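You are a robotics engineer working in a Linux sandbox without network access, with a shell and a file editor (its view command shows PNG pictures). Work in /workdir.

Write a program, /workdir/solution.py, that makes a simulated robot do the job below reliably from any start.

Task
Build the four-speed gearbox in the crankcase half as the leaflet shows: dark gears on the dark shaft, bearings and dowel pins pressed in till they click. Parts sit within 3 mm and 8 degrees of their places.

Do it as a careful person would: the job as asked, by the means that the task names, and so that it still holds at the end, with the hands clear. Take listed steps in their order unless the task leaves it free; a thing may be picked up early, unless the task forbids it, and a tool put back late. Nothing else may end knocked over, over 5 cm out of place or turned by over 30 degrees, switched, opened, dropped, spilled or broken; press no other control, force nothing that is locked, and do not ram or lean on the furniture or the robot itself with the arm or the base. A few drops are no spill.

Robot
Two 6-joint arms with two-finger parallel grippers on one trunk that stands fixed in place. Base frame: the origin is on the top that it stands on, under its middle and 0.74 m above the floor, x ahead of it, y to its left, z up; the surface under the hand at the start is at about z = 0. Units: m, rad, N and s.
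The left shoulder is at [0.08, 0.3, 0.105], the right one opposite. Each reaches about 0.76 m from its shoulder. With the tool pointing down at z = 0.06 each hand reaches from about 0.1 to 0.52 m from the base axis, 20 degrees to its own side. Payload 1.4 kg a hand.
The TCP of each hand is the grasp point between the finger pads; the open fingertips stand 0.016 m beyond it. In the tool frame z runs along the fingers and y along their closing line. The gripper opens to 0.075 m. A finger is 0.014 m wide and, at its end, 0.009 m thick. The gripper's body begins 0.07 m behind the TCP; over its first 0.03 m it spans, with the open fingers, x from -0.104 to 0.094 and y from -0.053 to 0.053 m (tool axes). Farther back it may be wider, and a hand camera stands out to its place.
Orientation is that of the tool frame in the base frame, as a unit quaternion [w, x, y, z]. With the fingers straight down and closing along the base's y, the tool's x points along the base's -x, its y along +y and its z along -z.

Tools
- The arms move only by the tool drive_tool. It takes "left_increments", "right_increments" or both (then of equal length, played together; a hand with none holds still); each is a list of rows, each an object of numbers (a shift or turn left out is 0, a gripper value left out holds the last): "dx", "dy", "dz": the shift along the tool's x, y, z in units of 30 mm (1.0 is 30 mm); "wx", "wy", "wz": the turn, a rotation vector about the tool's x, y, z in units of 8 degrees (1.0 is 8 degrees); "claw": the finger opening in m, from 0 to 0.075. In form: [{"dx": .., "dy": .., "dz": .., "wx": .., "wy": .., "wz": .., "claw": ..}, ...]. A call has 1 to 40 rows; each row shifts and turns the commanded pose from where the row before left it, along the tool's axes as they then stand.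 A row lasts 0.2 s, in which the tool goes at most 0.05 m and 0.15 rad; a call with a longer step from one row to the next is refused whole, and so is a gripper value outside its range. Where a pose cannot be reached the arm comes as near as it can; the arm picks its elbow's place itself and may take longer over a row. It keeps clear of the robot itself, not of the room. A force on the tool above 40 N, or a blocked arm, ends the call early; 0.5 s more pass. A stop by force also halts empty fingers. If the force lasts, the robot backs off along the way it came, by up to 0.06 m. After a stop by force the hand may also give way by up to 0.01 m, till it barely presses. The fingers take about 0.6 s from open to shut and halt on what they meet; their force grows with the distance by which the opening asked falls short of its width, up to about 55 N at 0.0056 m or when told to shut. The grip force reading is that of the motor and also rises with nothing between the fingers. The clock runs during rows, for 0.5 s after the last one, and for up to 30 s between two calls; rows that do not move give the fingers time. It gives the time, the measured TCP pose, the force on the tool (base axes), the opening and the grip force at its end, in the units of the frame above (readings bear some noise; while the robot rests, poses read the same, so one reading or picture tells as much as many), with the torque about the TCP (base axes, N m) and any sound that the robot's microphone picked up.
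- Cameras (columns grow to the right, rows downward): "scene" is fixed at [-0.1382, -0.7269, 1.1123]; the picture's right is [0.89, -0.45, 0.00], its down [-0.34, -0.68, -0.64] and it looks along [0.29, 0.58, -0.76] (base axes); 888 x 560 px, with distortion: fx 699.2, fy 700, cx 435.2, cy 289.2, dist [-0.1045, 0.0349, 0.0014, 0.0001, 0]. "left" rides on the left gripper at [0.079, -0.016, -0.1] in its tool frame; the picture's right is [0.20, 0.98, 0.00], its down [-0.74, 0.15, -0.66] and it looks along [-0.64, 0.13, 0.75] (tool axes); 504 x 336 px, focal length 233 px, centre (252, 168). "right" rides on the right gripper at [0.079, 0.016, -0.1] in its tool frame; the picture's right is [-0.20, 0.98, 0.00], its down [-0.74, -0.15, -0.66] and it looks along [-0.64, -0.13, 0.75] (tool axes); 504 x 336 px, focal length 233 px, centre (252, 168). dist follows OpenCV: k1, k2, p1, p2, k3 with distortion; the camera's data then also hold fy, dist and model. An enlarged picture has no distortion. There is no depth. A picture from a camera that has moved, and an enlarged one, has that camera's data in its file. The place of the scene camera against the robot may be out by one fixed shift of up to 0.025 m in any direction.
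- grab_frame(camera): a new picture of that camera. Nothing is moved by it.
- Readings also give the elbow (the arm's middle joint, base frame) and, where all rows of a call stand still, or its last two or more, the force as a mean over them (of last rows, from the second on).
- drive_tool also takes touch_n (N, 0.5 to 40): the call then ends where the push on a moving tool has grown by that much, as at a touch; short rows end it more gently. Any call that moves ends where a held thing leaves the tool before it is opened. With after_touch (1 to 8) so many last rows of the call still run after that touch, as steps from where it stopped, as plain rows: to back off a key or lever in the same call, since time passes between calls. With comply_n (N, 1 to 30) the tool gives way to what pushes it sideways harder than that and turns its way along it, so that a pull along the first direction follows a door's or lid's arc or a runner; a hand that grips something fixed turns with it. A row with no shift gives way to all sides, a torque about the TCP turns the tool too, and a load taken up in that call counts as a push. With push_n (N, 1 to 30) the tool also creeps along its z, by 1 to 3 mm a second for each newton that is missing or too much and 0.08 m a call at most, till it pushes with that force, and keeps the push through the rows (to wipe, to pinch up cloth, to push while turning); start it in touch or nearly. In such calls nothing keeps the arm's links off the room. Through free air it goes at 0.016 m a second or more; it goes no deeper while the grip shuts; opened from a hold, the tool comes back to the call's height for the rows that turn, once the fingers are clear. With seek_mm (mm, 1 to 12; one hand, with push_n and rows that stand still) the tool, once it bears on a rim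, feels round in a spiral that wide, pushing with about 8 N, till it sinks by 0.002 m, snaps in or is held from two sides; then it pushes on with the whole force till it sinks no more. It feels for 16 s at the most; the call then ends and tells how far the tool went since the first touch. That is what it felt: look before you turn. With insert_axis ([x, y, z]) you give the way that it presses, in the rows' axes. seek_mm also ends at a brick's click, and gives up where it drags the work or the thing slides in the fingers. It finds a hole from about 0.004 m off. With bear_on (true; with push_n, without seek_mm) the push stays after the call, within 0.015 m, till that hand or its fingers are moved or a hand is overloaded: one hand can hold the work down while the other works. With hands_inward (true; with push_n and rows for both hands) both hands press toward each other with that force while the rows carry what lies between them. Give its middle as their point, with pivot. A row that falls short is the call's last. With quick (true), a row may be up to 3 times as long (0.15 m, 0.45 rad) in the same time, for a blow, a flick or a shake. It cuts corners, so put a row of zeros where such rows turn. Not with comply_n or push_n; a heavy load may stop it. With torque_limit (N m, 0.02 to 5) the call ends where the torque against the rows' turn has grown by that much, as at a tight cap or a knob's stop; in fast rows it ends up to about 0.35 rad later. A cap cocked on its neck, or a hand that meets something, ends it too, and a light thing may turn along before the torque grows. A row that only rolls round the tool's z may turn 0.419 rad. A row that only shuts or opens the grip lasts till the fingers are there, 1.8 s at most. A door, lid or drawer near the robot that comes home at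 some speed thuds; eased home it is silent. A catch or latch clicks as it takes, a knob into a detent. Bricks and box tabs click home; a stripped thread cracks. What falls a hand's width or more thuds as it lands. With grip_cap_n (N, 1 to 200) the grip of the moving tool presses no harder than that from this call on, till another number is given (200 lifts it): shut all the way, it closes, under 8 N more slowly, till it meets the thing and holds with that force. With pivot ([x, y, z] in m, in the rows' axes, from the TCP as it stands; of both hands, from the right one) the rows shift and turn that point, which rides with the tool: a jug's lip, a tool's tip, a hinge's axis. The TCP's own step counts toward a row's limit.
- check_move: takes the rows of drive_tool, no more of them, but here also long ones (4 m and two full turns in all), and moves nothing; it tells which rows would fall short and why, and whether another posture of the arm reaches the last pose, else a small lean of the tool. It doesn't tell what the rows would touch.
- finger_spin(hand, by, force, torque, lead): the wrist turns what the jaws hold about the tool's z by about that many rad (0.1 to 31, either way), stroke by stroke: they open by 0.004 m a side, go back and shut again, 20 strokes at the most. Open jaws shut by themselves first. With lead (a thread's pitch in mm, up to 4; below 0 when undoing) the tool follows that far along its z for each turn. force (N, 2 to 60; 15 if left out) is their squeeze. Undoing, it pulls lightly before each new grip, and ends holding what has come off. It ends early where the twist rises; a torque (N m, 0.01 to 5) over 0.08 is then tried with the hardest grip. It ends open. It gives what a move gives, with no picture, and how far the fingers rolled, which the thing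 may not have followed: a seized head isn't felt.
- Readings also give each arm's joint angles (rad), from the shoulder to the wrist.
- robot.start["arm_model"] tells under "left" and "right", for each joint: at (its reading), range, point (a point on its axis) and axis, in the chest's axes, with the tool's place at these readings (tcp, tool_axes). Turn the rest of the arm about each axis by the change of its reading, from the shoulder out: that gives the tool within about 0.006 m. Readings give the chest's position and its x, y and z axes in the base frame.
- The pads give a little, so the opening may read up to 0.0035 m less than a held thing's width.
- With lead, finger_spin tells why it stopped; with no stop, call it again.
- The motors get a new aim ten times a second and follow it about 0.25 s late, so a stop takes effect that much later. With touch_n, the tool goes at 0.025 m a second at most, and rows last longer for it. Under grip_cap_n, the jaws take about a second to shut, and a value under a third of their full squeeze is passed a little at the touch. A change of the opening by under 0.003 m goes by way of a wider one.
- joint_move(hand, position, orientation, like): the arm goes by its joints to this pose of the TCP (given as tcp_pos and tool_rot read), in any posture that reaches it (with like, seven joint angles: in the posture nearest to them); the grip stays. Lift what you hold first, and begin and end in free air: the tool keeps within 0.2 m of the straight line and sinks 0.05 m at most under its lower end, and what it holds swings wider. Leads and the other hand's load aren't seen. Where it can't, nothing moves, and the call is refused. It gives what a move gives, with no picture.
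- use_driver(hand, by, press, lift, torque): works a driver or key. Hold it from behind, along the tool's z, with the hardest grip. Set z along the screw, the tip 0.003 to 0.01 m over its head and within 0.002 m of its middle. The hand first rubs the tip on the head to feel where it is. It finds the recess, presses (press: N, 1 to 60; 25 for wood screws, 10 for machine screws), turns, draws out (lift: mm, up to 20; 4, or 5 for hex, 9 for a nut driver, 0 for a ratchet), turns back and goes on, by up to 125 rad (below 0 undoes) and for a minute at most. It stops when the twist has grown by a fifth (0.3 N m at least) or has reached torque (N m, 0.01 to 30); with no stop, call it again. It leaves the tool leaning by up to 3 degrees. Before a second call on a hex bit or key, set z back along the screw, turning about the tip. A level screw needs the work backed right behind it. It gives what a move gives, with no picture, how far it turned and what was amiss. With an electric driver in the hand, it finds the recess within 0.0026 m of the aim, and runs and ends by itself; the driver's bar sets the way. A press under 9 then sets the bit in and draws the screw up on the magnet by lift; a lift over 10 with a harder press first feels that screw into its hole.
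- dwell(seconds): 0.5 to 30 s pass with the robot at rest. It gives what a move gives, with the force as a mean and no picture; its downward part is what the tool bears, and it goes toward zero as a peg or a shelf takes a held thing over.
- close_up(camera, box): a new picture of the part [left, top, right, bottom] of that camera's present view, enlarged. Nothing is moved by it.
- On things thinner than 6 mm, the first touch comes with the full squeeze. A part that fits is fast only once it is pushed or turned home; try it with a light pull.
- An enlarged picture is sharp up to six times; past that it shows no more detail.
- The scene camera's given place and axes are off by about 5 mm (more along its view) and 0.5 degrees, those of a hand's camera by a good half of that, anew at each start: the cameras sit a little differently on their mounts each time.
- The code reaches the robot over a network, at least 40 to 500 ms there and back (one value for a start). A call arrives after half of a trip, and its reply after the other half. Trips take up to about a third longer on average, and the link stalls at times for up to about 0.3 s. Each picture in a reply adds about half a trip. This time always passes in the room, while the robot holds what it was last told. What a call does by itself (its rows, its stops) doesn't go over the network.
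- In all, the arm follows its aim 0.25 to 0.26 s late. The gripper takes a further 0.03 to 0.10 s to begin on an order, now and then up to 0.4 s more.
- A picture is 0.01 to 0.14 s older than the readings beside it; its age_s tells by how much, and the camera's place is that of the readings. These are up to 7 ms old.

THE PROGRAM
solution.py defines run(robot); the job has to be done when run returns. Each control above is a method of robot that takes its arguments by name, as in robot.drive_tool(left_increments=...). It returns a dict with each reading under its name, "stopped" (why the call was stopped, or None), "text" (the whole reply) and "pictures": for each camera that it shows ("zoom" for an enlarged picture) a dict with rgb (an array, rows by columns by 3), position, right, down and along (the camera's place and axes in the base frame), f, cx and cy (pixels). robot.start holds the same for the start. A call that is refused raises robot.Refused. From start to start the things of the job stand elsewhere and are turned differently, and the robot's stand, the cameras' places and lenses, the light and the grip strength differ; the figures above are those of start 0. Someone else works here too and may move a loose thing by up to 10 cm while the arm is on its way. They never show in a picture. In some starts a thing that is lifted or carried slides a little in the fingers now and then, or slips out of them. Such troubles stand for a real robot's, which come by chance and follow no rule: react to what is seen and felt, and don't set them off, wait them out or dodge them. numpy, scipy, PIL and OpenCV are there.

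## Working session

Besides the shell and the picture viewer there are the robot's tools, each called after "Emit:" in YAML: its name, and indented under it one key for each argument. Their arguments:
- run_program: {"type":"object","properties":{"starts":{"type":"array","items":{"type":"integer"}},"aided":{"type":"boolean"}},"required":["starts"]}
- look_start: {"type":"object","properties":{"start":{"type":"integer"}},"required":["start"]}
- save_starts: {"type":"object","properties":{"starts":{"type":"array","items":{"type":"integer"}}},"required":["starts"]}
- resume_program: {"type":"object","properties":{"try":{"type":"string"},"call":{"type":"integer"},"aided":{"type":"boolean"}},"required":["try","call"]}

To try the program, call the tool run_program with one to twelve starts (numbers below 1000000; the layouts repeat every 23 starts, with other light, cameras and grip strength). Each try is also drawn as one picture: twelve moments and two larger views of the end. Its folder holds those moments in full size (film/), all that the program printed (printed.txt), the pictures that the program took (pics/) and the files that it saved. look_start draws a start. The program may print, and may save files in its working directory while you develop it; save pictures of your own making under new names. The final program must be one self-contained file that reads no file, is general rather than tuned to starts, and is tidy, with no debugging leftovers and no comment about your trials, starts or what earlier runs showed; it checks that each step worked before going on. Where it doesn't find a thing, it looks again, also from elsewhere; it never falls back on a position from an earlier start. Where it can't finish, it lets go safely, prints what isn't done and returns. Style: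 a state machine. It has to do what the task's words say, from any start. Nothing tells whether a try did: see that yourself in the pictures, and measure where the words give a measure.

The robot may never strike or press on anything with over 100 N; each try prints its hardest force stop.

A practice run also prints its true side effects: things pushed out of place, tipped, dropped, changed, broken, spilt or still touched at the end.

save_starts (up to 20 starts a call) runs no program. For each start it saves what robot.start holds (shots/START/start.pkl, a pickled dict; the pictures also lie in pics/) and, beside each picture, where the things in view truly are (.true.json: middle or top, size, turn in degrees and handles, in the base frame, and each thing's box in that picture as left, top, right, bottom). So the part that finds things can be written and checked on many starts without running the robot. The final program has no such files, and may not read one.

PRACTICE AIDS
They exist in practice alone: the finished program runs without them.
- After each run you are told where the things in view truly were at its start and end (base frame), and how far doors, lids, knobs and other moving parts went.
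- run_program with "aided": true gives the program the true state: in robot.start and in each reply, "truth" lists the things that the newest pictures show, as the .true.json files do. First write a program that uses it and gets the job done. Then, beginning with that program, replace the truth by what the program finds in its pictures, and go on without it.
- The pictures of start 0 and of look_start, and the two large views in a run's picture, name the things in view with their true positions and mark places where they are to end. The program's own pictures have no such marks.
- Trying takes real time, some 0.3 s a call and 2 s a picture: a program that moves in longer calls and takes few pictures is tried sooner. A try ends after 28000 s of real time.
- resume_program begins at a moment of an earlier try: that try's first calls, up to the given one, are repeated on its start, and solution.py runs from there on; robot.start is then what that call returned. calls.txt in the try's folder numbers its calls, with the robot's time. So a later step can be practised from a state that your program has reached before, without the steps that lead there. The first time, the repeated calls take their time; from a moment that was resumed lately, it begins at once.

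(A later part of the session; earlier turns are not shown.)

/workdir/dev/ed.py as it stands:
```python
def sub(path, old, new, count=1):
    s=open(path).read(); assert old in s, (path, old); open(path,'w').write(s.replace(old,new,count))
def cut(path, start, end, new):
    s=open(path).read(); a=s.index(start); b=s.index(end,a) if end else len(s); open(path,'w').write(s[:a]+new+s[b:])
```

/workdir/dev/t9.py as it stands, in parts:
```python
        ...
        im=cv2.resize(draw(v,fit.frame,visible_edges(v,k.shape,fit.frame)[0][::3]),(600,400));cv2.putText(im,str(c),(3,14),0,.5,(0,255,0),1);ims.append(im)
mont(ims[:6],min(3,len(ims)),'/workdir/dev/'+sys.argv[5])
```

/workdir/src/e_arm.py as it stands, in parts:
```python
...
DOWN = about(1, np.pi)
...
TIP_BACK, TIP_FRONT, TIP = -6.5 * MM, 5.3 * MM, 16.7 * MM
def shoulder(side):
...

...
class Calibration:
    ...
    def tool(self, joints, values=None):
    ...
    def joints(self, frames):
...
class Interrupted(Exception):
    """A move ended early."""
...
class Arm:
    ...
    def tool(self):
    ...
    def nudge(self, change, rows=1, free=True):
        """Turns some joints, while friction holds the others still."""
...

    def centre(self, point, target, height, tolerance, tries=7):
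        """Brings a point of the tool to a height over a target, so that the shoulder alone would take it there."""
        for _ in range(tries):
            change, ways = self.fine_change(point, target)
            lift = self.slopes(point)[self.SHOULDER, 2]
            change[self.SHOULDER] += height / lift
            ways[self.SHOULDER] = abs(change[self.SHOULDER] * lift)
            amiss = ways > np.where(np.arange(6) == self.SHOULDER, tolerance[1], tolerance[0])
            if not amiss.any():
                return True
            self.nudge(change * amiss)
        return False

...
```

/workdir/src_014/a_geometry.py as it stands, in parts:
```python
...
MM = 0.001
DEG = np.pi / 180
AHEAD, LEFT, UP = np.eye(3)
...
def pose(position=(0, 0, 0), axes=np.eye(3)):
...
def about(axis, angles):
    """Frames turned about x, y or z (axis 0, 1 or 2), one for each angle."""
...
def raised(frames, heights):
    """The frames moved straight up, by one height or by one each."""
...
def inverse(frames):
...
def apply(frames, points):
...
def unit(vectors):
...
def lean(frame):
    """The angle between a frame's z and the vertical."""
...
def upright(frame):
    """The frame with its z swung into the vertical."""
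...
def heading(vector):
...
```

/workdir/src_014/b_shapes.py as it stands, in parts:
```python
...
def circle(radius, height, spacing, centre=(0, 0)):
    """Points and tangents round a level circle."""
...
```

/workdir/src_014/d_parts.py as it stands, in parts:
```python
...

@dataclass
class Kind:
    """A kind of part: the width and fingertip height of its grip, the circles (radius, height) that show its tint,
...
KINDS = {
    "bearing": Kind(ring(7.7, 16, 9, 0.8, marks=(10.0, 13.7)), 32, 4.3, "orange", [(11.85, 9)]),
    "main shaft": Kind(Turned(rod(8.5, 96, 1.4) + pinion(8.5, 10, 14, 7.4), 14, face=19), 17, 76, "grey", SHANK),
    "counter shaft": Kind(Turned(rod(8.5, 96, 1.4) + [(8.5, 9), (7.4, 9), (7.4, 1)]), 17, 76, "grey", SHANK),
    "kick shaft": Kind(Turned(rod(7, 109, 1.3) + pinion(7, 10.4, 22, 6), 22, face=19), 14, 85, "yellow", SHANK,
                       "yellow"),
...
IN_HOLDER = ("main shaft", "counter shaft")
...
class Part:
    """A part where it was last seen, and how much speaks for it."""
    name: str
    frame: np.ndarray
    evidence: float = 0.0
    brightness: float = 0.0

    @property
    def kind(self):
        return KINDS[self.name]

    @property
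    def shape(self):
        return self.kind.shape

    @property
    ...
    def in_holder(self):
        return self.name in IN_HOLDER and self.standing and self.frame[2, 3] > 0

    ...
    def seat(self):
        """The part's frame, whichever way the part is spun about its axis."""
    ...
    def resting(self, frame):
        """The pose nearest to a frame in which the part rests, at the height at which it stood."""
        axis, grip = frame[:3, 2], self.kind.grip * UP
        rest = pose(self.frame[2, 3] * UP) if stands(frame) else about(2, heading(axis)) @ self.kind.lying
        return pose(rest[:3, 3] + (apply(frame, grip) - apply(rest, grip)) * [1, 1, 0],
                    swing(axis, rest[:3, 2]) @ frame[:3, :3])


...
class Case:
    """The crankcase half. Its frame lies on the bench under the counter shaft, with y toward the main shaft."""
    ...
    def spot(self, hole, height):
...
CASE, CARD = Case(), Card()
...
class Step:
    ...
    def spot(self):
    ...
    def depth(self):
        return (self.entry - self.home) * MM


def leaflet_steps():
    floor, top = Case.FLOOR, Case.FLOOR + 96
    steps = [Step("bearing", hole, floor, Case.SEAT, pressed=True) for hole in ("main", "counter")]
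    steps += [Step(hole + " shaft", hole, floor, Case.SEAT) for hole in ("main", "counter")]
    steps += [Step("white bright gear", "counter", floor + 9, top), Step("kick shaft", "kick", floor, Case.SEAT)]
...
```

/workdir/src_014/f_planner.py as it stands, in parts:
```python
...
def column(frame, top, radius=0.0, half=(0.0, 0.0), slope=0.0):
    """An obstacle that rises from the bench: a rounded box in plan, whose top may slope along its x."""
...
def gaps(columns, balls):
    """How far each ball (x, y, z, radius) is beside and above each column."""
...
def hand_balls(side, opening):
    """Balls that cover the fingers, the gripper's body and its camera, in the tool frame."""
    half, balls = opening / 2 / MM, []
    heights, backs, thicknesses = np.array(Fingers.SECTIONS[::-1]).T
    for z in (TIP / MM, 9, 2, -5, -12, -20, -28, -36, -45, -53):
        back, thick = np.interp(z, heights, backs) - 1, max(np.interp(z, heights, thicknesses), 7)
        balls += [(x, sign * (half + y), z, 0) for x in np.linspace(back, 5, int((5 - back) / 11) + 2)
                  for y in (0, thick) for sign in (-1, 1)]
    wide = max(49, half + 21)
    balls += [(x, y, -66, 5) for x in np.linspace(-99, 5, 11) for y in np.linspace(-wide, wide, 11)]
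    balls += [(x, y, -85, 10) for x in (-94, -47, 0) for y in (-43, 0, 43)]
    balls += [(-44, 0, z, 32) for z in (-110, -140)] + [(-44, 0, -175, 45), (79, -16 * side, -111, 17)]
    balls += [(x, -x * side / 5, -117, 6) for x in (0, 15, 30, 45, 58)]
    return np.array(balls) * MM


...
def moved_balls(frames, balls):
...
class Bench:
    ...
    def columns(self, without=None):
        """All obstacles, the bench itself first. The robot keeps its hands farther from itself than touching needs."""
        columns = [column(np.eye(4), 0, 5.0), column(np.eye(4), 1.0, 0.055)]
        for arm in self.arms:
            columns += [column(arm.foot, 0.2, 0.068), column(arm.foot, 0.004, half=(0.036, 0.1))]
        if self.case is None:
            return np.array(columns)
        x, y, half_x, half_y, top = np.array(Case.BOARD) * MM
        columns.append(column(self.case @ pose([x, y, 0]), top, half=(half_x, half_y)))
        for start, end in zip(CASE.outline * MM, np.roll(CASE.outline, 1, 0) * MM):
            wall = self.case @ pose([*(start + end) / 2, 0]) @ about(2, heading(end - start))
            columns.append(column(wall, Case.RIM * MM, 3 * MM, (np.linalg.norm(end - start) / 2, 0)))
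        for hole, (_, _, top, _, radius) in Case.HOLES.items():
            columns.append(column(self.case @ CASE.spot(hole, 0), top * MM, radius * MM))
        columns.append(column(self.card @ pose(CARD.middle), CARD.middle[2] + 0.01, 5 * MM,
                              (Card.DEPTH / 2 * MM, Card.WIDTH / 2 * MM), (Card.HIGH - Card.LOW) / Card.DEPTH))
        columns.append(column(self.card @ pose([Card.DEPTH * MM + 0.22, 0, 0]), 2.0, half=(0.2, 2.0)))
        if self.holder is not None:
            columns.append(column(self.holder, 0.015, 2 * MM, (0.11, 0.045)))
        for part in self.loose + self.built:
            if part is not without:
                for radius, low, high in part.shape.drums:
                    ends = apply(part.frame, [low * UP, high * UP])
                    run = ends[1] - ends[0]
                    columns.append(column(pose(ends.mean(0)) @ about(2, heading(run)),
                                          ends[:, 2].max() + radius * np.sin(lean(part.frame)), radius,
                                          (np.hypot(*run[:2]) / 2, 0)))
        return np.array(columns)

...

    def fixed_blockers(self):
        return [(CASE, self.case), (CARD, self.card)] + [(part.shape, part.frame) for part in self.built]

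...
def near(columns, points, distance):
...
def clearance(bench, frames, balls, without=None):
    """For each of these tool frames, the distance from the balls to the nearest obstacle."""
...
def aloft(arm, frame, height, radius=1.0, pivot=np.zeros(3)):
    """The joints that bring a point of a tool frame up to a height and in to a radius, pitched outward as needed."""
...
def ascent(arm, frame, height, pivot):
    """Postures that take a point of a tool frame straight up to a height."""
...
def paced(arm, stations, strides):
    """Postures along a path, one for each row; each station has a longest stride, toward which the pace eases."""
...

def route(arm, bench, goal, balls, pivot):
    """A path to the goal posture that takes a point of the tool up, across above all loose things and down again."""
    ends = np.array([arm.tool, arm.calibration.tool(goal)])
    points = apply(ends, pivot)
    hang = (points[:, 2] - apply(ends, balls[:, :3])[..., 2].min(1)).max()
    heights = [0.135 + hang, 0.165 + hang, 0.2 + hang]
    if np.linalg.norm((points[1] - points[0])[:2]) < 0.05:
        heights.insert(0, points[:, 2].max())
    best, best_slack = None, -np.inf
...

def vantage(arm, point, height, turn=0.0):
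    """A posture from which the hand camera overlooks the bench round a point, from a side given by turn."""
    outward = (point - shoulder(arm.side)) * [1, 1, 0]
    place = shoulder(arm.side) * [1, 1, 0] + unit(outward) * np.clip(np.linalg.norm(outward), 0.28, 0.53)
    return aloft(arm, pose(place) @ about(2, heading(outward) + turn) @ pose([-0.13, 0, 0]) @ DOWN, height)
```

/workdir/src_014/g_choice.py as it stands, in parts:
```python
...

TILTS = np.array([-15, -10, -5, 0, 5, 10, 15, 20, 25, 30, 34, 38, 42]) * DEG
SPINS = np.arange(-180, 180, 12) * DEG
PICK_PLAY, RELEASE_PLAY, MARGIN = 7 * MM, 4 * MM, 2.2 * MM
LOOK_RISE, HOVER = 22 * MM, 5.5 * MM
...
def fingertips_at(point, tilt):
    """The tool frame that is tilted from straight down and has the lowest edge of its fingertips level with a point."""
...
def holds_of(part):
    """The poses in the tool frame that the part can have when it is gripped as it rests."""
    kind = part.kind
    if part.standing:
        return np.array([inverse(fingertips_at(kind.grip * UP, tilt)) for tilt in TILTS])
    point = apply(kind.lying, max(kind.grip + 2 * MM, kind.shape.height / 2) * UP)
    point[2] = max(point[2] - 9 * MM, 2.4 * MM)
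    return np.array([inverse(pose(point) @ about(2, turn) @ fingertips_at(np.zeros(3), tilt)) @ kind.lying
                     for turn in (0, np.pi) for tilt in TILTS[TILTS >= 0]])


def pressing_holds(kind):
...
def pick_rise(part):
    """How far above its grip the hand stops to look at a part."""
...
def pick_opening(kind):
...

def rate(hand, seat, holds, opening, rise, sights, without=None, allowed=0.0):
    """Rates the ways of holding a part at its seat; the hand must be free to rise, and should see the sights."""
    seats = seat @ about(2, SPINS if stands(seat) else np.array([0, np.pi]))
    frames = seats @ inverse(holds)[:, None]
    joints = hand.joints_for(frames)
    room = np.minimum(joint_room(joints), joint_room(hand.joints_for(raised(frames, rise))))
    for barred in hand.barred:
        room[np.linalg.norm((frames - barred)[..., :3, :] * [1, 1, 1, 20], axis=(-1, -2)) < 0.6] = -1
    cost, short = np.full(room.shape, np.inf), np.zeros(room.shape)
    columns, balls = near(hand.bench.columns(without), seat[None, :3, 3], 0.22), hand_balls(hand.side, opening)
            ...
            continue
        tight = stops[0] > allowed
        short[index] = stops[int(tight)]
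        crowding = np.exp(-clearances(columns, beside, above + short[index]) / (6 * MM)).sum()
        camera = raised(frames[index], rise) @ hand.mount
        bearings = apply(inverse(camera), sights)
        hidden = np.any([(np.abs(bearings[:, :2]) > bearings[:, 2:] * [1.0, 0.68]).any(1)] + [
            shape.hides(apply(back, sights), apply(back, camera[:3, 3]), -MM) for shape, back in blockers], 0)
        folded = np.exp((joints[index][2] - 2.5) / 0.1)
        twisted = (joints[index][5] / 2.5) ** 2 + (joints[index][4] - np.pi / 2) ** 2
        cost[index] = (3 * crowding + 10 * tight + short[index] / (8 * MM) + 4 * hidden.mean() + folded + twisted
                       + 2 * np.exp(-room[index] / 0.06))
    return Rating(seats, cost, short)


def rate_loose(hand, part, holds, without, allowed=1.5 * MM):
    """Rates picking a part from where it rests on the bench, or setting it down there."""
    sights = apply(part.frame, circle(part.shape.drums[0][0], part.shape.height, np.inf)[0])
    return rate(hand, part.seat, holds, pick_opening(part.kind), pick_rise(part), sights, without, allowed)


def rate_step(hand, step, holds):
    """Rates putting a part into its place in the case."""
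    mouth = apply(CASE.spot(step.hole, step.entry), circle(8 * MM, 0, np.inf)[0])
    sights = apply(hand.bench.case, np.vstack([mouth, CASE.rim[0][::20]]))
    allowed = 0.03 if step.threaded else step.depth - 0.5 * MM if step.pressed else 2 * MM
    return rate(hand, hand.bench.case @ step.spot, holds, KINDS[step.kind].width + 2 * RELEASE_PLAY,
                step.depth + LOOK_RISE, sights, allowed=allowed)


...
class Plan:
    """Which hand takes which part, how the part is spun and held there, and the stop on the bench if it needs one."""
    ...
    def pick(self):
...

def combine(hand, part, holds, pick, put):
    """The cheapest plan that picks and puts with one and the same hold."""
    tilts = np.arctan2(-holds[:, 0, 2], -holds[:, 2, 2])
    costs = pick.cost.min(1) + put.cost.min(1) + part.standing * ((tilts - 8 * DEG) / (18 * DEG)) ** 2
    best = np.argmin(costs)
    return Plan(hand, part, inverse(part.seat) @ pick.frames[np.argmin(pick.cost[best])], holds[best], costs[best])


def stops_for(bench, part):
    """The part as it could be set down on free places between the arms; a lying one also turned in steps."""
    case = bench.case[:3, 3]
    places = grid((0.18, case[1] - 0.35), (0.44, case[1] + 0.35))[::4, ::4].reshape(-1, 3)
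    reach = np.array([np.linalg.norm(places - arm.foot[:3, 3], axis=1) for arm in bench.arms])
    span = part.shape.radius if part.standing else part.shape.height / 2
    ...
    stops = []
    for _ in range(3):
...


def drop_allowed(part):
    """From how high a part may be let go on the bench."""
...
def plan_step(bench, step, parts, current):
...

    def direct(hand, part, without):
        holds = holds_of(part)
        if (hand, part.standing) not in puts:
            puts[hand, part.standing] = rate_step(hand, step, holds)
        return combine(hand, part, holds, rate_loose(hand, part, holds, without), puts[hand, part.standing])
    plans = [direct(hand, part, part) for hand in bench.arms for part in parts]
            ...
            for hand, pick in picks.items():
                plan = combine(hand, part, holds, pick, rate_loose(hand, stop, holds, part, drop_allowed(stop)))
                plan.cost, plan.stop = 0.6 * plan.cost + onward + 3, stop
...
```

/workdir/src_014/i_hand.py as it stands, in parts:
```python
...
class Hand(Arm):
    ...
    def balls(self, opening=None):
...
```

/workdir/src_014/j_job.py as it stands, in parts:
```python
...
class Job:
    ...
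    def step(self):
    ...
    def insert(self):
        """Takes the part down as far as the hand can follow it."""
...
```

```bash
cd /workdir && cat > /tmp/e2.py <<'EOF'
import sys; sys.path.insert(0,'/workdir/dev')
from ed import *
f='/workdir/src/e_arm.py'
sub(f,'def centre(self, point, target, height, tolerance, tries=7):','def centre(self, point, target, height, tolerance, tries=7, free=True):')
sub(f,'self.nudge(change * amiss)','self.nudge(change * amiss, free=free)')
f='/workdir/src/f_planner.py'
cut(f,'    half, balls = opening / 2 / MM, []','    wide = max','''    half, balls = opening / 2 / MM, []
    for z in (TIP / MM, 9, 2, -5, -12, -20, -28, -36, -45, -53):
        back, thick = (np.interp(z, [-61, TIP / MM], ends) for ends in ([-104, TIP_BACK / MM], [25, 7]))
        balls += [(x, sign * (half + y), z, 0) for x in np.linspace(back, 5, int((5 - back) / 11) + 2)
                  for y in (0, thick) for sign in (-1, 1)]
''')
sub(f,'''        for start, end in zip(CASE.outline''','''        columns.append(column(self.case @ pose([0.012, 0.007, 0]), Case.FLOOR * MM, 0.02, (0.04, 0.064)))
        for start, end in zip(CASE.outline''')
sub(f,'''    def fixed_blockers(self):''','''    def support(self, places, radius):
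        """The height of what a thing of this radius would come to rest on at each of these places."""
        beside, above = gaps(self.columns(), np.c_[places * [1, 1, 0], np.full(len(places), radius)])
        return np.where(beside < 0, -above - radius, 0).max(1)

    def fixed_blockers(self):''')
cut(f,'def route(arm, bench, goal','def vantage','''def high_way(arm, ends, goal, pivot, height, radius):
    """Postures that take a point of the tool up to a height, across within a radius and down again."""
    up, down = (ascent(arm, frame, height, pivot) for frame in ends)
    corners = [up[-1], *(aloft(arm, frame, height, radius, pivot) for frame in ends), down[-1]]
    across = [np.linspace(start, end, count, endpoint=False)[1:]
              for start, end, count in zip(corners, corners[1:], (5, 20, 5))]
    return np.vstack([arm.joints, *up, across[0], corners[1], across[1], corners[2], across[2], *down[::-1], goal])


def low_way(arm, bench, ends, goal, balls, pivot, ceiling):
    """Postures that carry a part low over the free bench and rise in good time to what stands in the way."""
    frames = arm.calibration.tool(np.linspace(arm.joints, goal, 28))
    levels = apply(frames, pivot)[:, 2]
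    beside, above = gaps(near(bench.columns(), frames[:, :3, 3], 0.17), moved_balls(frames, balls))
    heights = np.minimum(levels + np.where(beside < 0.045, 0.032 - above, -1).max((1, 2)), ceiling)
    heights[[0, -1]] = np.maximum(heights, levels)[[0, -1]]
    heights = np.minimum(np.maximum.accumulate(heights), np.maximum.accumulate(heights[::-1])[::-1])
    across = [aloft(arm, frame, height, pivot=pivot) for frame, height in zip(raised(frames, heights - levels), heights)]
    across = np.vstack([np.linspace(start, end, 3)[1:] for start, end in zip(across, across[1:])])
    up, down = (ascent(arm, frame, height, pivot) for frame, height in zip(ends, heights[[0, -1]]))
    return np.vstack([arm.joints, *up, across, *down[::-1], goal])


def ways(arm, bench, ends, goal, balls, pivot, low):
    """Ever higher ways between two tool frames; the high ones pass above all loose things, known or not."""
    points = apply(ends, pivot)
    hang = (points[:, 2] - apply(ends, balls[:, :3])[..., 2].min(1)).max()
    if np.linalg.norm((points[1] - points[0])[:2]) < 0.05:
        yield high_way(arm, ends, goal, pivot, points[:, 2].max(), 1.0)
    if low:
        yield low_way(arm, bench, ends, goal, balls, pivot, 0.15 + hang)
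    for height in (0.135, 0.165, 0.2):
        for radius in (1.0, 0.33):
            yield high_way(arm, ends, goal, pivot, height + hang, radius)


def route(arm, bench, goal, balls, pivot, low):
    """The path to a goal posture along the first way that is clear, or else along the clearest."""
    ends = np.array([arm.tool, arm.calibration.tool(goal)])
    best, best_slack = None, -np.inf
    for stations in ways(arm, bench, ends, goal, balls, pivot, low):
        if np.isnan(stations).any():
            continue
        frames = arm.calibration.tool(stations)
        clear = clearance(bench, frames, balls)
        distances = np.linalg.norm(frames[:, None, :3, 3] - ends[:, :3, 3], axis=-1)
        slack = (clear - np.minimum((clear[[0, -1]] - 3 * MM + 0.15 * distances).min(1), 0.025)).min()
        if slack > best_slack:
            strides = np.maximum(0.6 * clear, 8 * MM)
            strides[[0, -1]] = 8 * MM
            best, best_slack = paced(arm, stations, strides), slack
        if slack >= 0:
            break
    if best is None:
        raise Interrupted("no way there")
    return best


''')
cut(f,'def vantage',None,'''def vantage(arm, point, height, turn=0.0):
    """A posture from which the hand camera overlooks the bench round a point, from a side given by turn."""
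    outward = (point - shoulder(arm.side)) * [1, 1, 0]
    distance = np.linalg.norm(outward)
    place = shoulder(arm.side) * [1, 1, 0] + unit(outward) * np.clip(distance, 0.28, 0.53)
    inward = about(1, 2.2 * max(0.28 - distance, 0))
    return aloft(arm, pose(place) @ about(2, heading(outward) + turn) @ pose([-0.13, 0, 0]) @ inward @ DOWN, height)
''')
EOF
python3 /tmp/e2.py; cat dev/t1.py; grep -v "rival\|TEXT\| \. drive" runs/014_start3/log.txt | tail -40 | cut -c1-200
```

```text
from st import *
import sys
for run in sys.argv[1:]:
    job=load_state(run,18);step=job.step;b=job.bench
    part=[p for p in b.loose if p.name==step.kind][0]
    print(run,'case',(b.case[:3,3]*1000).round(),'card',(b.card[:3,3]*1000).round(),'pin',(part.place*1000).round())
    holds=holds_of(part)
    for h in job.hands:
        r=rate_step(h,step,holds);p=rate_loose(h,part,holds,part)
        print(h.name,'pick min',p.cost.min(1).round(1))
        if not np.isfinite(r.cost.min()): print(' no put');continue
        print('spin   ',' '.join('%7d'%round(np.degrees(s)) for s in SPINS if np.isfinite(r.cost[:,list(SPINS).index(s)]).any()))
        for i,t in enumerate(TILTS):
            print('tilt %3d'%round(np.degrees(t)),' '.join('%4.1f/%-2d'%(min(r.cost[i,j],99),r.short[i,j]*1000) for j in range(len(SPINS)) if np.isfinite(r.cost[:,j]).any()))
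 651 1188.7   bear 28 [-0.2 -0.7 25.6] [ 417.8 -332.5   67.1] False
 652 1190.3   bear 33 [ 1.6 -0.3 32.3] [ 418.  -332.6   65.9] False
 655 1195.1 CHECK 
 656 1195.1   fit Case q0.84 n261 d [-0.9 -0.   0.4] [-0.   0.2 -0.1] at [ 371.3 -265.3    0.4] z [0.2 0. ]
 657 1195.1   fit dowel pin q0.33 n78 d [-4.9 -0.1 -6. ] [-0.2 -1.  -7.2] at [ 417.6 -332.9   35. ] z [ 0.5 -0.8]
 659 1202.4   fit Case q0.87 n330 d [-0.5 -2.8 -0.7] [-0.2  0.1 -0.4] at [ 371.7 -268.    -0.7] z [0.1 0.2]
 660 1202.4   fit dowel pin q0.43 n88 d [  1.1  -4.4 -11.4] [-0.6 -0.1 -4.8] at [ 423.6 -337.2   29.6] z [-0.4 -0.4]
 662 1208.2   fit Case q0.84 n396 d [ 1.4  0.9 -0. ] [-0.1 -0.3  0.2] at [ 373.6 -264.3   -0. ] z [-0.3  0.1]
 663 1208.2   fit dowel pin q0.30 n119 d [ 2.6  3.6 -8.6] [ -0.8   1.6 -13. ] at [ 425.1 -329.2   32.4] z [-1.6  0.8]
 663 1208.2    
 663 1208.2 SEARCH 
 665 1213.0   detect 1 
 667 1222.5   detect 1 
 669 1233.0   detect 1 
 672 1246.3   detect 1 
 673 1246.3   detect 1 dowel pin LYING [ 307. -360.] 13
 674 1246.3   detect 1 
 675 1246.3   detect 1 
 676 1246.3   detect 1 
 677 1246.3   detect 1 
 677 1246.3   case [ 372.2 -265.2    0. ] card [ 562. -271.    0.] missing []
 677 1246.3    dowel pin LYING [ 307. -360.] 13
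 677 1246.3 CHOOSE ('dowel pin', 'far pin')
 677 1246.3   plan right relay [228.   40.8   0. ] False cost 26.3 tilt 90.0 spin -0.0 from [ 307.  -359.7] LYING
 677 1246.3 APPROACH 
 680 1290.7   fit dowel pin q0.41 n87 d [ 0.9 -3.8  1.1] [-0.4  0.4 -1.2] at [ 308.1 -352.5    6.1] z [ -0.  -57.3]
 680 1290.7    
 680 1290.7 SEARCH 
 682 1296.8   detect 1 
 684 1303.8   detect 1 
 686 1312.0   detect 1 dowel pin LYING [ 418. -398.] 18
 686 1312.0   case [ 372.2 -265.2    0. ] card [ 562. -271.    0.] missing []
 686 1312.0    dowel pin LYING [ 418. -398.] 18
 686 1312.0 CHOOSE ('dowel pin', 'far pin')
 686 1312.0   plan left  cost inf tilt 90.0 spin -0.0 from [ 418.4 -397.5] LYING
 686 1312.0 RETIRE 
 688 1329.1 Not done: dowel pin (far pin) is not in place.

 688 1329.1 calib left [ 1.6 -5.  -7.8  7.9  0.9 -1.3] [ 2.9 17.1 15.3 15.   7.9  8.4] [-0.   0.1  0.1  1.5  1.2 -4.  -0.   0.  -0.   0.   0.  -0.   0.1] [12.9 29.8 -1. ] [0.1 0.  0. ]
 688 1329.1 calib right [ 0.7 -1.  -1.8  1.5  0.3  0.3] [ 6.9 11.2 13.8 10.5  9.  10.6] [-0.1  0.8 -0.1  1.8 -1.3 -1.4 -0.   0.6  0.  -0.  -1.3  0.1  1.1] [18.2 30.2 -3.1] [ 0.1 -1.2 -0. ]
```

```bash
cd /workdir && cat > /tmp/e3.py <<'EOF'
import sys; sys.path.insert(0,'/workdir/dev')
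from ed import *
f='/workdir/src/g_choice.py'
sub(f,'np.array([-15, -10,','np.array([-40, -34, -28, -22, -16, -10,')
sub(f,'''    """The poses in the tool frame that the part can have when it is gripped as it rests."""
    kind = part.kind
    if part.standing:
        return np.array([inverse(fingertips_at(kind.grip * UP, tilt)) for tilt in TILTS])
    point = apply(kind.lying, max(kind.grip + 2 * MM, kind.shape.height / 2) * UP)
    point[2] = max(point[2] - 9 * MM, 2.4 * MM)
    return np.array([inverse(pose(point) @ about(2, turn) @ fingertips_at(np.zeros(3), tilt)) @ kind.lying
                     for turn in (0, np.pi) for tilt in TILTS[TILTS >= 0]])
''','''    """The poses in the tool frame that the part can have when it is gripped as it rests."""
    kind = part.kind
    if part.standing:
        return np.array([inverse(fingertips_at(kind.grip * UP, tilt)) for tilt in TILTS])
    lying = about(1, lean(part.frame)) if part.propped else kind.lying
    point = apply(lying, max(kind.grip + 2 * MM, kind.shape.height / 2) * UP)
    point[2] = point[2] - 4 * MM if part.propped else max(point[2] - 9 * MM, 2.4 * MM)
    return np.array([inverse(pose(point) @ about(2, turn) @ fingertips_at(np.zeros(3), tilt)) @ lying
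                     for turn in (0, np.pi) for tilt in TILTS[TILTS > -30 * DEG]])
''')
sub(f,'def rate(hand, seat, holds, opening, rise, sights, without=None, allowed=0.0):\n    """Rates the ways of holding a part at its seat; the hand must be free to rise, and should see the sights."""',
'''def rate(hand, seat, holds, opening, rise, sights, allowed, without=None):
    """Rates the ways of holding a part at its seat. The hand may stop short of it by what is allowed, must be free to
    rise, and should see the sights."""''')
sub(f,'''        folded = np.exp((joints[index][2] - 2.5) / 0.1)
''','''        cramped = np.exp((joints[index][2] - 2.5) / 0.1) + np.exp((joints[index][0] - 1.3) / 0.09)
''')
sub(f,'10 * tight + short[index] / (8 * MM) + 4 * hidden.mean() + folded + twisted','10 * tight + 3 * short[index] / allowed + 4 * hidden.mean() + cramped + twisted')
sub(f,'''def rate_loose(hand, part, holds, without, allowed=1.5 * MM):''','''def rate_loose(hand, part, holds, without, allowed=1.5 * MM):''')
sub(f,'''    return rate(hand, part.seat, holds, pick_opening(part.kind), pick_rise(part), sights, without, allowed)''',
'''    allowed += 2.5 * MM * part.propped
    return rate(hand, part.seat, holds, pick_opening(part.kind), pick_rise(part), sights, allowed, without)''')
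cut(f,'def rate_step','@dataclass\nclass Plan','''def rate_step(hand, step, holds, slack=0.0):
    """Rates putting a part into its place in the case."""
    mouth = apply(CASE.spot(step.hole, step.entry), circle(8 * MM, 0, np.inf)[0])
    sights = apply(hand.bench.case, np.vstack([mouth, CASE.rim[0][::20]]))
    return rate(hand, hand.bench.case @ step.spot, holds, KINDS[step.kind].width + 2 * RELEASE_PLAY,
                step.depth + LOOK_RISE, sights, step.leeway + slack)


''')
cut(f,'def combine','def stops_for','''def combine(hand, part, holds, pick, put, final):
    """The cheapest plan that picks and puts with one and the same hold; the final put wants the hand near upright."""
    tilts = np.arctan2(-holds[:, 0, 2], -holds[:, 2, 2])
    awkward = ((tilts - 8 * DEG) / (18 * DEG)) ** 2 + final * (tilts / (30 * DEG)) ** 6
    costs = pick.cost.min(1) + put.cost.min(1) + part.standing * awkward
    best = np.argmin(costs)
    return Plan(hand, part, inverse(part.seat) @ pick.frames[np.argmin(pick.cost[best])], holds[best], costs[best])


''')
sub(f,'''        if (hand, part.standing) not in puts:
            puts[hand, part.standing] = rate_step(hand, step, holds)
        return combine(hand, part, holds, rate_loose(hand, part, holds, without), puts[hand, part.standing])''',
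'''        key = hand, holds.tobytes()
        if key not in puts:
            puts[key] = rate_step(hand, step, holds)
        return combine(hand, part, holds, rate_loose(hand, part, holds, without), puts[key], True)''')
sub(f,'rate_loose(hand, stop, holds, part, drop_allowed(stop)))','rate_loose(hand, stop, holds, part, drop_allowed(stop)), False)')
f='/workdir/src/d_parts.py'
sub(f,'''        return (self.entry - self.home) * MM
''','''        return (self.entry - self.home) * MM

    @property
    def leeway(self):
        """How far above its home the part may be let go."""
        return 0.03 if self.threaded else {"bearing": 8.5, "dowel pin": 3}.get(self.kind, 2) * MM
''')
sub(f,'''    """A part where it was last seen, and how much speaks for it."""''','''    """A part where it was last seen, and how much speaks for it. A propped part rests on more than the bench."""''')
sub(f,'''    brightness: float = 0.0
''','''    brightness: float = 0.0
    propped: bool = False
''')
sub(f,'''        return self.name in IN_HOLDER and self.standing and self.frame[2, 3] > 0''','''        return self.name in IN_HOLDER and self.standing and self.frame[2, 3] > 0 and not self.propped''')
sub(f,'''        axis, grip = frame[:3, 2], self.kind.grip * UP
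''','''        if self.propped:
            return frame
        axis, grip = frame[:3, 2], self.kind.grip * UP
''')
EOF
python3 /tmp/e3.py; cd dev; time python3 t1.py 014_start3 014_start7 014_start10 014_start0 014_start2 | grep -v "tilt -[1-4]"
```

```text
014_start3 case [ 372. -265.    0.] card [ 562. -271.    0.] pin [ 128. -477.    0.]
left pick min [inf inf inf inf inf inf inf inf inf inf inf inf inf inf inf inf inf]
 no put
right pick min [0.9 0.6 0.5 0.4 0.4 0.4 0.4 0.4 0.4 0.6 0.8 1.  1.1 1.2 1.3 1.4 1.6]
spin       -132    -120    -108     -96     -84     -72     -60     -48     -36     -24     -12       0      12      24      36      48      60      72      84      96     108
tilt  -5 99.0/0  99.0/0  99.0/0  11.4/0  10.4/0  10.3/0  10.1/0  10.1/0  10.4/0  10.3/0   9.8/0   9.5/0   8.9/0   8.1/0   7.5/0   8.3/0  99.0/0  99.0/0  99.0/0  99.0/0  99.0/0 
tilt   0 99.0/0  99.0/0  99.0/0  99.0/0  11.5/0  10.9/0  10.7/0  10.9/0  10.8/0  10.2/0   9.7/0   9.4/0   9.1/0   8.3/0   8.2/0  99.0/0  99.0/0  99.0/0  99.0/0  99.0/0  99.0/0 
tilt   5 99.0/0  99.0/0  99.0/0  99.0/0  22.5/0  10.8/0  10.5/0  10.8/0  10.3/0   9.7/0  10.3/0   8.8/0   8.5/0   8.4/0   9.4/0  99.0/0  99.0/0  99.0/0  12.2/2  16.2/1  29.2/0 
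tilt  10 99.0/0  11.1/1  99.0/0  99.0/0  99.0/0  11.6/0  11.1/0  11.0/0  10.3/0  10.0/0  10.7/0   8.7/0   8.8/0   9.3/0  99.0/0  99.0/0  99.0/0  20.6/1  11.1/1  14.0/0  26.2/0 
tilt  15 99.0/0  11.2/1  99.0/0  99.0/0  99.0/0  99.0/0  12.3/0  11.6/0  10.7/0   9.9/0  10.5/0   9.1/0   9.5/0  99.0/0  99.0/0  99.0/0  99.0/0   9.9/1  10.5/0  11.7/0  99.0/0 
tilt  20 99.0/0  10.9/0  11.6/2  99.0/0  99.0/0  99.0/0  99.0/0  13.5/0  11.6/0  10.6/0  11.3/0  10.3/0  99.0/0  99.0/0  99.0/0  99.0/0   9.7/2   8.9/0   9.3/0  10.6/0  99.0/0 
tilt  25 99.0/0  99.0/0  12.1/0  99.0/0  99.0/0  99.0/0  99.0/0  99.0/0  23.3/0  12.0/0  22.8/0  99.0/0  99.0/0  99.0/0  99.0/0  99.0/0  19.4/0   8.6/0   8.8/0  10.6/0  99.0/0 
tilt  30 99.0/0  99.0/0  13.4/0  99.0/0  99.0/0  99.0/0  99.0/0  99.0/0  99.0/0  99.0/0  99.0/0  99.0/0  99.0/0  99.0/0  99.0/0  99.0/0   8.6/0   7.9/0   8.4/0  99.0/0  99.0/0 
tilt  34 99.0/0  99.0/0  13.7/0  16.0/2  99.0/0  99.0/0  99.0/0  99.0/0  99.0/0  99.0/0  99.0/0  99.0/0  99.0/0  99.0/0  99.0/0  19.6/0   8.2/0   7.7/0   8.5/0  99.0/0  99.0/0 
tilt  38 99.0/0  99.0/0  99.0/0  99.0/0  99.0/0  99.0/0  99.0/0  99.0/0  99.0/0  99.0/0  99.0/0  99.0/0  99.0/0  99.0/0  99.0/0  10.3/2   7.8/0   7.4/0   8.8/0  99.0/0  99.0/0 
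tilt  42 99.0/0  99.0/0  99.0/0  99.0/0  99.0/0  99.0/0  99.0/0  99.0/0  99.0/0  99.0/0  99.0/0  99.0/0  99.0/0  99.0/0  99.0/0   8.9/0   7.6/0   7.3/0  99.0/0  99.0/0  99.0/0 
014_start7 case [ 368. -308.    0.] card [ 549. -296.    0.] pin [ 133. -472.    0.]
left pick min [inf inf inf inf inf inf inf inf inf inf inf inf inf inf inf inf inf]
 no put
right pick min [0.9 0.6 0.6 0.5 0.4 0.4 0.4 0.5 0.7 1.  1.3 1.4 1.5 1.6 1.8 1.9 2.1]
spin       -132    -120    -108     -96     -84     -72     -60     -48     -36     -24     -12       0      12      24      36      48      60      72      84      96     108
tilt  -5 99.0/0  99.0/0  99.0/0  11.5/0  10.6/0  10.6/0  10.6/0  10.9/0  99.0/0  99.0/0  99.0/0  99.0/0  99.0/0  99.0/0   8.0/0   8.5/0  99.0/0  99.0/0  99.0/0  99.0/0  99.0/0 
tilt   0 99.0/0  99.0/0  99.0/0  99.0/0  11.6/0  10.9/0  10.8/0  11.0/0  11.0/0  10.4/0   9.8/0   9.6/0   9.2/0   8.4/0   8.2/0  99.0/0  99.0/0  99.0/0  99.0/0  99.0/0  99.0/0 
tilt   5 99.0/0  99.0/0  99.0/0  99.0/0  22.5/0  10.9/0  10.4/0  10.8/0  10.3/0   9.7/0  10.6/0   8.9/0   8.5/0   8.4/0   9.2/0  99.0/0  99.0/0  99.0/0  12.1/2  16.3/1  28.8/0 
tilt  10 99.0/0  11.2/1  99.0/0  99.0/0  99.0/0  11.5/0  11.1/0  11.0/0  10.3/0   9.8/0  10.9/0   8.6/0   8.8/0   9.2/0  99.0/0  99.0/0  99.0/0  20.6/1  11.1/1  14.2/0  25.8/0 
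tilt  15 99.0/0  11.4/1  99.0/0  99.0/0  99.0/0  99.0/0  12.1/0  11.5/0  10.6/0   9.9/0  10.7/0   9.0/0   9.4/0  99.0/0  99.0/0  99.0/0  99.0/0  10.0/1  10.7/0  12.0/0  99.0/0 
tilt  20 99.0/0  99.0/0  11.8/2  99.0/0  99.0/0  99.0/0  99.0/0  13.3/0  11.5/0  10.5/0  11.0/0  10.1/0  21.3/0  99.0/0  99.0/0  99.0/0   9.6/2   9.0/0   9.5/0  11.2/0  99.0/0 
tilt  25 99.0/0  99.0/0  12.7/0  99.0/0  99.0/0  99.0/0  99.0/0  99.0/0  13.0/0  11.5/0  12.7/0  99.0/0  99.0/0  99.0/0  99.0/0  99.0/0  19.4/0   8.6/0   9.2/0  99.0/0  99.0/0 
tilt  30 99.0/0  99.0/0  99.0/0  99.0/0  99.0/0  99.0/0  99.0/0  99.0/0  99.0/0  99.0/0  99.0/0  99.0/0  99.0/0  99.0/0  99.0/0  99.0/0   8.6/0   8.0/0   9.0/0  99.0/0  99.0/0 
tilt  34 99.0/0  99.0/0  99.0/0  26.3/2  99.0/0  99.0/0  99.0/0  99.0/0  99.0/0  99.0/0  99.0/0  99.0/0  99.0/0  99.0/0  99.0/0  19.5/0   8.2/0   7.7/0  99.0/0  99.0/0  99.0/0 
tilt  38 99.0/0  99.0/0  99.0/0  99.0/0  99.0/0  99.0/0  99.0/0  99.0/0  99.0/0  99.0/0  99.0/0  99.0/0  99.0/0  99.0/0  99.0/0   9.8/2   7.8/0   7.5/0  99.0/0  99.0/0  99.0/0 
tilt  42 99.0/0  99.0/0  99.0/0  99.0/0  99.0/0  99.0/0  99.0/0  99.0/0  99.0/0  99.0/0  99.0/0  99.0/0  99.0/0  99.0/0  99.0/0   8.5/0   7.6/0   7.5/0  99.0/0  99.0/0  99.0/0 
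014_start10 case [ 352. -279.    0.] card [ 534. -251.    0.] pin [ 132. -328.    0.]
left pick min [inf inf inf inf inf inf inf inf inf inf inf inf inf inf inf inf inf]
 no put
right pick min [1.9 1.8 inf inf inf inf inf inf inf inf inf inf inf inf inf inf inf]
spin       -144    -132    -120    -108     -96     -84     -72     -60     -48     -36     -24     -12       0      12      24      36      48      60      72      84      96     108
tilt  -5 99.0/0  99.0/0  99.0/0  99.0/0  11.4/0  10.4/0  10.3/0  10.0/0  10.0/0  10.3/0  10.2/0   9.5/0   9.3/0   8.8/0   8.0/0   7.4/0   8.2/0  99.0/0  99.0/0  99.0/0  99.0/0  99.0/0 
tilt   0 99.0/0  99.0/0  99.0/0  99.0/0  99.0/0  11.5/0  10.8/0  10.5/0  10.8/0  10.8/0  10.2/0   9.6/0   9.4/0   9.0/0   8.2/0   8.0/0  99.0/0  99.0/0  99.0/0  99.0/0  99.0/0  99.0/0 
tilt   5 99.0/0  99.0/0  99.0/0  99.0/0  99.0/0  22.4/0  10.8/0  10.4/0  10.8/0  10.3/0   9.7/0  10.3/0   8.8/0   8.5/0   8.4/0   9.2/0  99.0/0  99.0/0  99.0/0  12.2/2  16.3/1  29.1/0 
tilt  10 99.0/0  99.0/0  11.0/1  99.0/0  99.0/0  99.0/0  11.5/0  11.1/0  11.0/0  10.3/0   9.4/0  10.8/0   8.8/0   8.7/0   9.2/0  99.0/0  99.0/0  99.0/0  20.6/1  11.0/1  14.0/0  99.0/0 
tilt  15 99.0/0  99.0/0  11.0/1  99.0/0  99.0/0  99.0/0  99.0/0  12.1/0  11.5/0  10.6/0   9.6/0  10.9/0   9.2/0   9.4/0  99.0/0  99.0/0  99.0/0  99.0/0  10.0/1  10.5/0  11.5/0  99.0/0 
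tilt  20 99.0/0  99.0/0  10.5/0  11.5/2  99.0/0  99.0/0  99.0/0  99.0/0  13.5/0  11.5/0  10.4/0  11.2/0  10.2/0  21.2/0  99.0/0  99.0/0  99.0/0   9.7/2   8.9/0   9.3/0  10.4/0  99.0/0 
tilt  25 99.0/0  99.0/0  99.0/0  11.9/0  99.0/0  99.0/0  99.0/0  99.0/0  99.0/0  13.0/0  11.5/0  12.6/0  99.0/0  99.0/0  99.0/0  99.0/0  99.0/0  19.4/0   8.6/0   8.8/0  10.4/0  99.0/0 
tilt  30 99.0/0  99.0/0  99.0/0  13.2/0  99.0/0  99.0/0  99.0/0  99.0/0  99.0/0  99.0/0  99.0/0  99.0/0  99.0/0  99.0/0  99.0/0  99.0/0  99.0/0   8.6/0   7.9/0   8.4/0  99.0/0  99.0/0 
tilt  34 99.0/0  99.0/0  99.0/0  13.3/0  15.9/2  99.0/0  99.0/0  99.0/0  99.0/0  99.0/0  99.0/0  99.0/0  99.0/0  99.0/0  99.0/0  99.0/0  19.5/0   8.2/0   7.7/0   8.4/0  99.0/0  99.0/0 
tilt  38 99.0/0  99.0/0  99.0/0  13.9/0  99.0/0  99.0/0  99.0/0  99.0/0  99.0/0  99.0/0  99.0/0  99.0/0  99.0/0  99.0/0  99.0/0  99.0/0   9.8/2   7.8/0   7.4/0   8.7/0  99.0/0  99.0/0 
tilt  42 99.0/0  99.0/0  99.0/0  99.0/0  99.0/0  99.0/0  99.0/0  99.0/0  99.0/0  99.0/0  99.0/0  99.0/0  99.0/0  99.0/0  99.0/0  99.0/0   8.5/0   7.6/0   7.3/0  99.0/0  99.0/0  99.0/0 
014_start0 case [379. 125.   0.] card [555. 111.   0.] pin [ 585. -232.    0.]
left pick min [inf inf inf inf inf inf inf inf inf inf inf inf inf inf inf inf inf]
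spin       -144    -132    -120    -108     -96     -72     -60     -48     -36     -24     -12       0      12      24      60
tilt  -5 99.0/0  99.0/0  99.0/0  99.0/0  99.0/0  99.0/0  99.0/0  99.0/0  99.0/0  99.0/0  99.0/0  99.0/0  99.0/0  99.0/0  99.0/0 
tilt   0 99.0/0  99.0/0  99.0/0  99.0/0  99.0/0  99.0/0  99.0/0  99.0/0  99.0/0  99.0/0  99.0/0  99.0/0  99.0/0  99.0/0  99.0/0 
tilt   5 99.0/0  99.0/0  99.0/0  99.0/0  99.0/0  99.0/0  99.0/0  99.0/0  99.0/0  99.0/0  99.0/0  99.0/0  99.0/0  99.0/0  99.0/0 
tilt  10 99.0/0  99.0/0  99.0/0  99.0/0  99.0/0  12.0/0  11.1/0  10.6/0  11.7/0  10.3/0   8.9/0   9.2/0   9.0/0   9.3/0  99.0/0 
tilt  15 99.0/0  99.0/0  99.0/0  99.0/0  99.0/0  99.0/0  12.1/0  10.9/0  11.6/0  10.2/0   9.1/0   9.3/0   9.5/0  99.0/0  99.0/0 
tilt  20 99.0/0  99.0/0  10.9/0  11.7/2  99.0/0  99.0/0  99.0/0  12.1/0  12.3/0  10.6/0   9.6/0  10.3/0  21.6/0  99.0/0  99.0/0 
tilt  25 99.0/0  99.0/0  10.7/0  12.0/0  99.0/0  99.0/0  99.0/0  99.0/0  13.5/0  11.8/0  11.3/0  99.0/0  99.0/0  99.0/0  99.0/0 
tilt  30 99.0/0  99.0/0  99.0/0  13.1/0  99.0/0  99.0/0  99.0/0  99.0/0  99.0/0  99.0/0  99.0/0  99.0/0  99.0/0  99.0/0  99.0/0 
tilt  34 99.0/0  99.0/0  99.0/0  13.0/0  26.7/2  99.0/0  99.0/0  99.0/0  99.0/0  99.0/0  99.0/0  99.0/0  99.0/0  99.0/0  99.0/0 
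tilt  38 99.0/0  99.0/0  99.0/0  12.9/0  99.0/0  99.0/0  99.0/0  99.0/0  99.0/0  99.0/0  99.0/0  99.0/0  99.0/0  99.0/0  99.0/0 
tilt  42 99.0/0  99.0/0  99.0/0  13.3/0  99.0/0  99.0/0  99.0/0  99.0/0  99.0/0  99.0/0  99.0/0  99.0/0  99.0/0  99.0/0  99.0/0 
right pick min [1.4 1.1 1.  0.9 0.9 0.9 1.  1.2 inf inf 0.4 0.4 0.3 0.3 0.3 0.3 0.4]
spin        -72     -60     -24     -12       0      12      48      60      72      84      96     108     120
tilt  -5 10.9/0  99.0/0  99.0/0  99.0/0  99.0/0  99.0/0  99.0/0  99.0/0  99.0/0  99.0/0  99.0/0  99.0/0  99.0/0 
tilt   0 99.0/0  99.0/0  99.0/0  99.0/0  99.0/0  99.0/0  99.0/0  99.0/0  99.0/0  99.0/0  99.0/0  99.0/0  99.0/0 
tilt   5 99.0/0  99.0/0  99.0/0  99.0/0  99.0/0  99.0/0  99.0/0  99.0/0  99.0/0  99.0/0  99.0/0  99.0/0  99.0/0 
tilt  10 99.0/0  99.0/0  99.0/0  99.0/0  99.0/0  99.0/0  99.0/0  99.0/0  99.0/0  99.0/0  99.0/0  99.0/0  99.0/0 
tilt  15 99.0/0  99.0/0  99.0/0  11.7/0   9.6/0   9.7/0  99.0/0  99.0/0   9.7/1  10.3/0  11.6/0  12.5/0  99.0/0 
tilt  20 99.0/0  99.0/0  11.1/0  12.0/0  10.5/0  21.6/0  99.0/0   9.4/2   8.5/0   8.8/0   9.8/0  11.2/0  99.0/0 
tilt  25 99.0/0  99.0/0  12.2/0  13.3/0  99.0/0  99.0/0  99.0/0  19.0/0   8.1/0   8.2/0   9.3/0  10.6/0  99.0/0 
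tilt  30 99.0/0  99.0/0  99.0/0  99.0/0  99.0/0  99.0/0  99.0/0   8.1/0   7.3/0   7.7/0   9.0/0  10.4/0  11.7/0 
tilt  34 99.0/0  99.0/0  99.0/0  99.0/0  99.0/0  99.0/0  19.1/0   7.6/0   7.0/0   7.5/0   8.8/0  10.2/0  10.9/0 
tilt  38 99.0/0  99.0/0  99.0/0  99.0/0  99.0/0  99.0/0   9.4/2   7.1/0   6.6/0   7.3/0   8.8/0   9.9/0  10.5/0 
tilt  42 99.0/0  99.0/0  99.0/0  99.0/0  99.0/0  99.0/0   8.3/0   6.8/0   6.4/0   7.3/0   8.7/0   9.7/0  10.4/0 
014_start2 case [ 350. -281.    0.] card [ 497. -214.    0.] pin [ 540. -479.    0.]
left pick min [inf inf inf inf inf inf inf inf inf inf inf inf inf inf inf inf inf]
 no put
right pick min [inf 3.3 2.1 1.8 inf inf inf inf inf inf inf inf inf inf inf 2.6 1.3]
spin       -132    -120    -108     -96     -84     -72     -60     -48     -36     -24     -12       0      12      24      36      48      60      72      84      96     108
tilt  -5 99.0/0  99.0/0  99.0/0  12.0/0  11.5/0  99.0/0  99.0/0  99.0/0  99.0/0  99.0/0  99.0/0  99.0/0  99.0/0  99.0/0  99.0/0  99.0/0  99.0/0  99.0/0  99.0/0  99.0/0  99.0/0 
tilt   0 99.0/0  99.0/0  99.0/0  99.0/0  12.1/0  11.7/0  11.6/0  99.0/0  99.0/0  99.0/0  99.0/0  99.0/0  99.0/0  99.0/0  99.0/0  99.0/0  99.0/0  99.0/0  99.0/0  99.0/0  99.0/0 
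tilt   5 99.0/0  99.0/0  99.0/0  99.0/0  22.8/0  11.1/0  10.8/0  11.0/0  10.5/0  10.0/0  10.6/0   9.1/0   8.9/0   8.7/0   9.7/0  99.0/0  99.0/0  99.0/0  12.5/2  16.7/1  29.8/0 
tilt  10 99.0/0  99.0/0  99.0/0  99.0/0  99.0/0  11.7/0  11.2/0  11.0/0  10.3/0   9.6/0  11.0/0   8.8/0   8.8/0   9.4/0  99.0/0  99.0/0  99.0/0  20.9/1  11.7/1  15.1/0  99.0/0 
tilt  15 99.0/0  99.0/0  99.0/0  99.0/0  99.0/0  99.0/0  12.3/0  11.6/0  10.7/0   9.7/0  10.9/0   9.2/0   9.5/0  99.0/0  99.0/0  99.0/0  99.0/0  10.3/1  11.4/0  99.0/0  99.0/0 
tilt  20 99.0/0  99.0/0  99.0/0  99.0/0  99.0/0  99.0/0  99.0/0  13.5/0  11.6/0  10.4/0  11.2/0  10.4/0  99.0/0  99.0/0  99.0/0  99.0/0   9.7/2   9.2/0  99.0/0  99.0/0  99.0/0 
tilt  25 99.0/0  99.0/0  99.0/0  99.0/0  99.0/0  99.0/0  99.0/0  99.0/0  23.2/0  11.7/0  22.9/0  99.0/0  99.0/0  99.0/0  99.0/0  99.0/0  19.4/0   8.8/0  99.0/0  99.0/0  99.0/0 
tilt  30 99.0/0  99.0/0  99.0/0  99.0/0  99.0/0  99.0/0  99.0/0  99.0/0  99.0/0  99.0/0  99.0/0  99.0/0  99.0/0  99.0/0  99.0/0  99.0/0   8.7/0   8.2/0  99.0/0  99.0/0  99.0/0 
tilt  34 99.0/0  99.0/0  99.0/0  99.0/0  99.0/0  99.0/0  99.0/0  99.0/0  99.0/0  99.0/0  99.0/0  99.0/0  99.0/0  99.0/0  99.0/0  19.6/0   8.2/0   8.0/0  99.0/0  99.0/0  99.0/0 
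tilt  38 99.0/0  99.0/0  99.0/0  99.0/0  99.0/0  99.0/0  99.0/0  99.0/0  99.0/0  99.0/0  99.0/0  99.0/0  99.0/0  99.0/0  99.0/0  10.0/2   7.8/0   7.7/0  99.0/0  99.0/0  99.0/0 
tilt  42 99.0/0  99.0/0  99.0/0  99.0/0  99.0/0  99.0/0  99.0/0  99.0/0  99.0/0  99.0/0  99.0/0  99.0/0  99.0/0  99.0/0  99.0/0   8.7/0   7.6/0   7.8/0  99.0/0  99.0/0  99.0/0 
real	0m7.327s
user	0m7.192s
sys	0m0.153s
```

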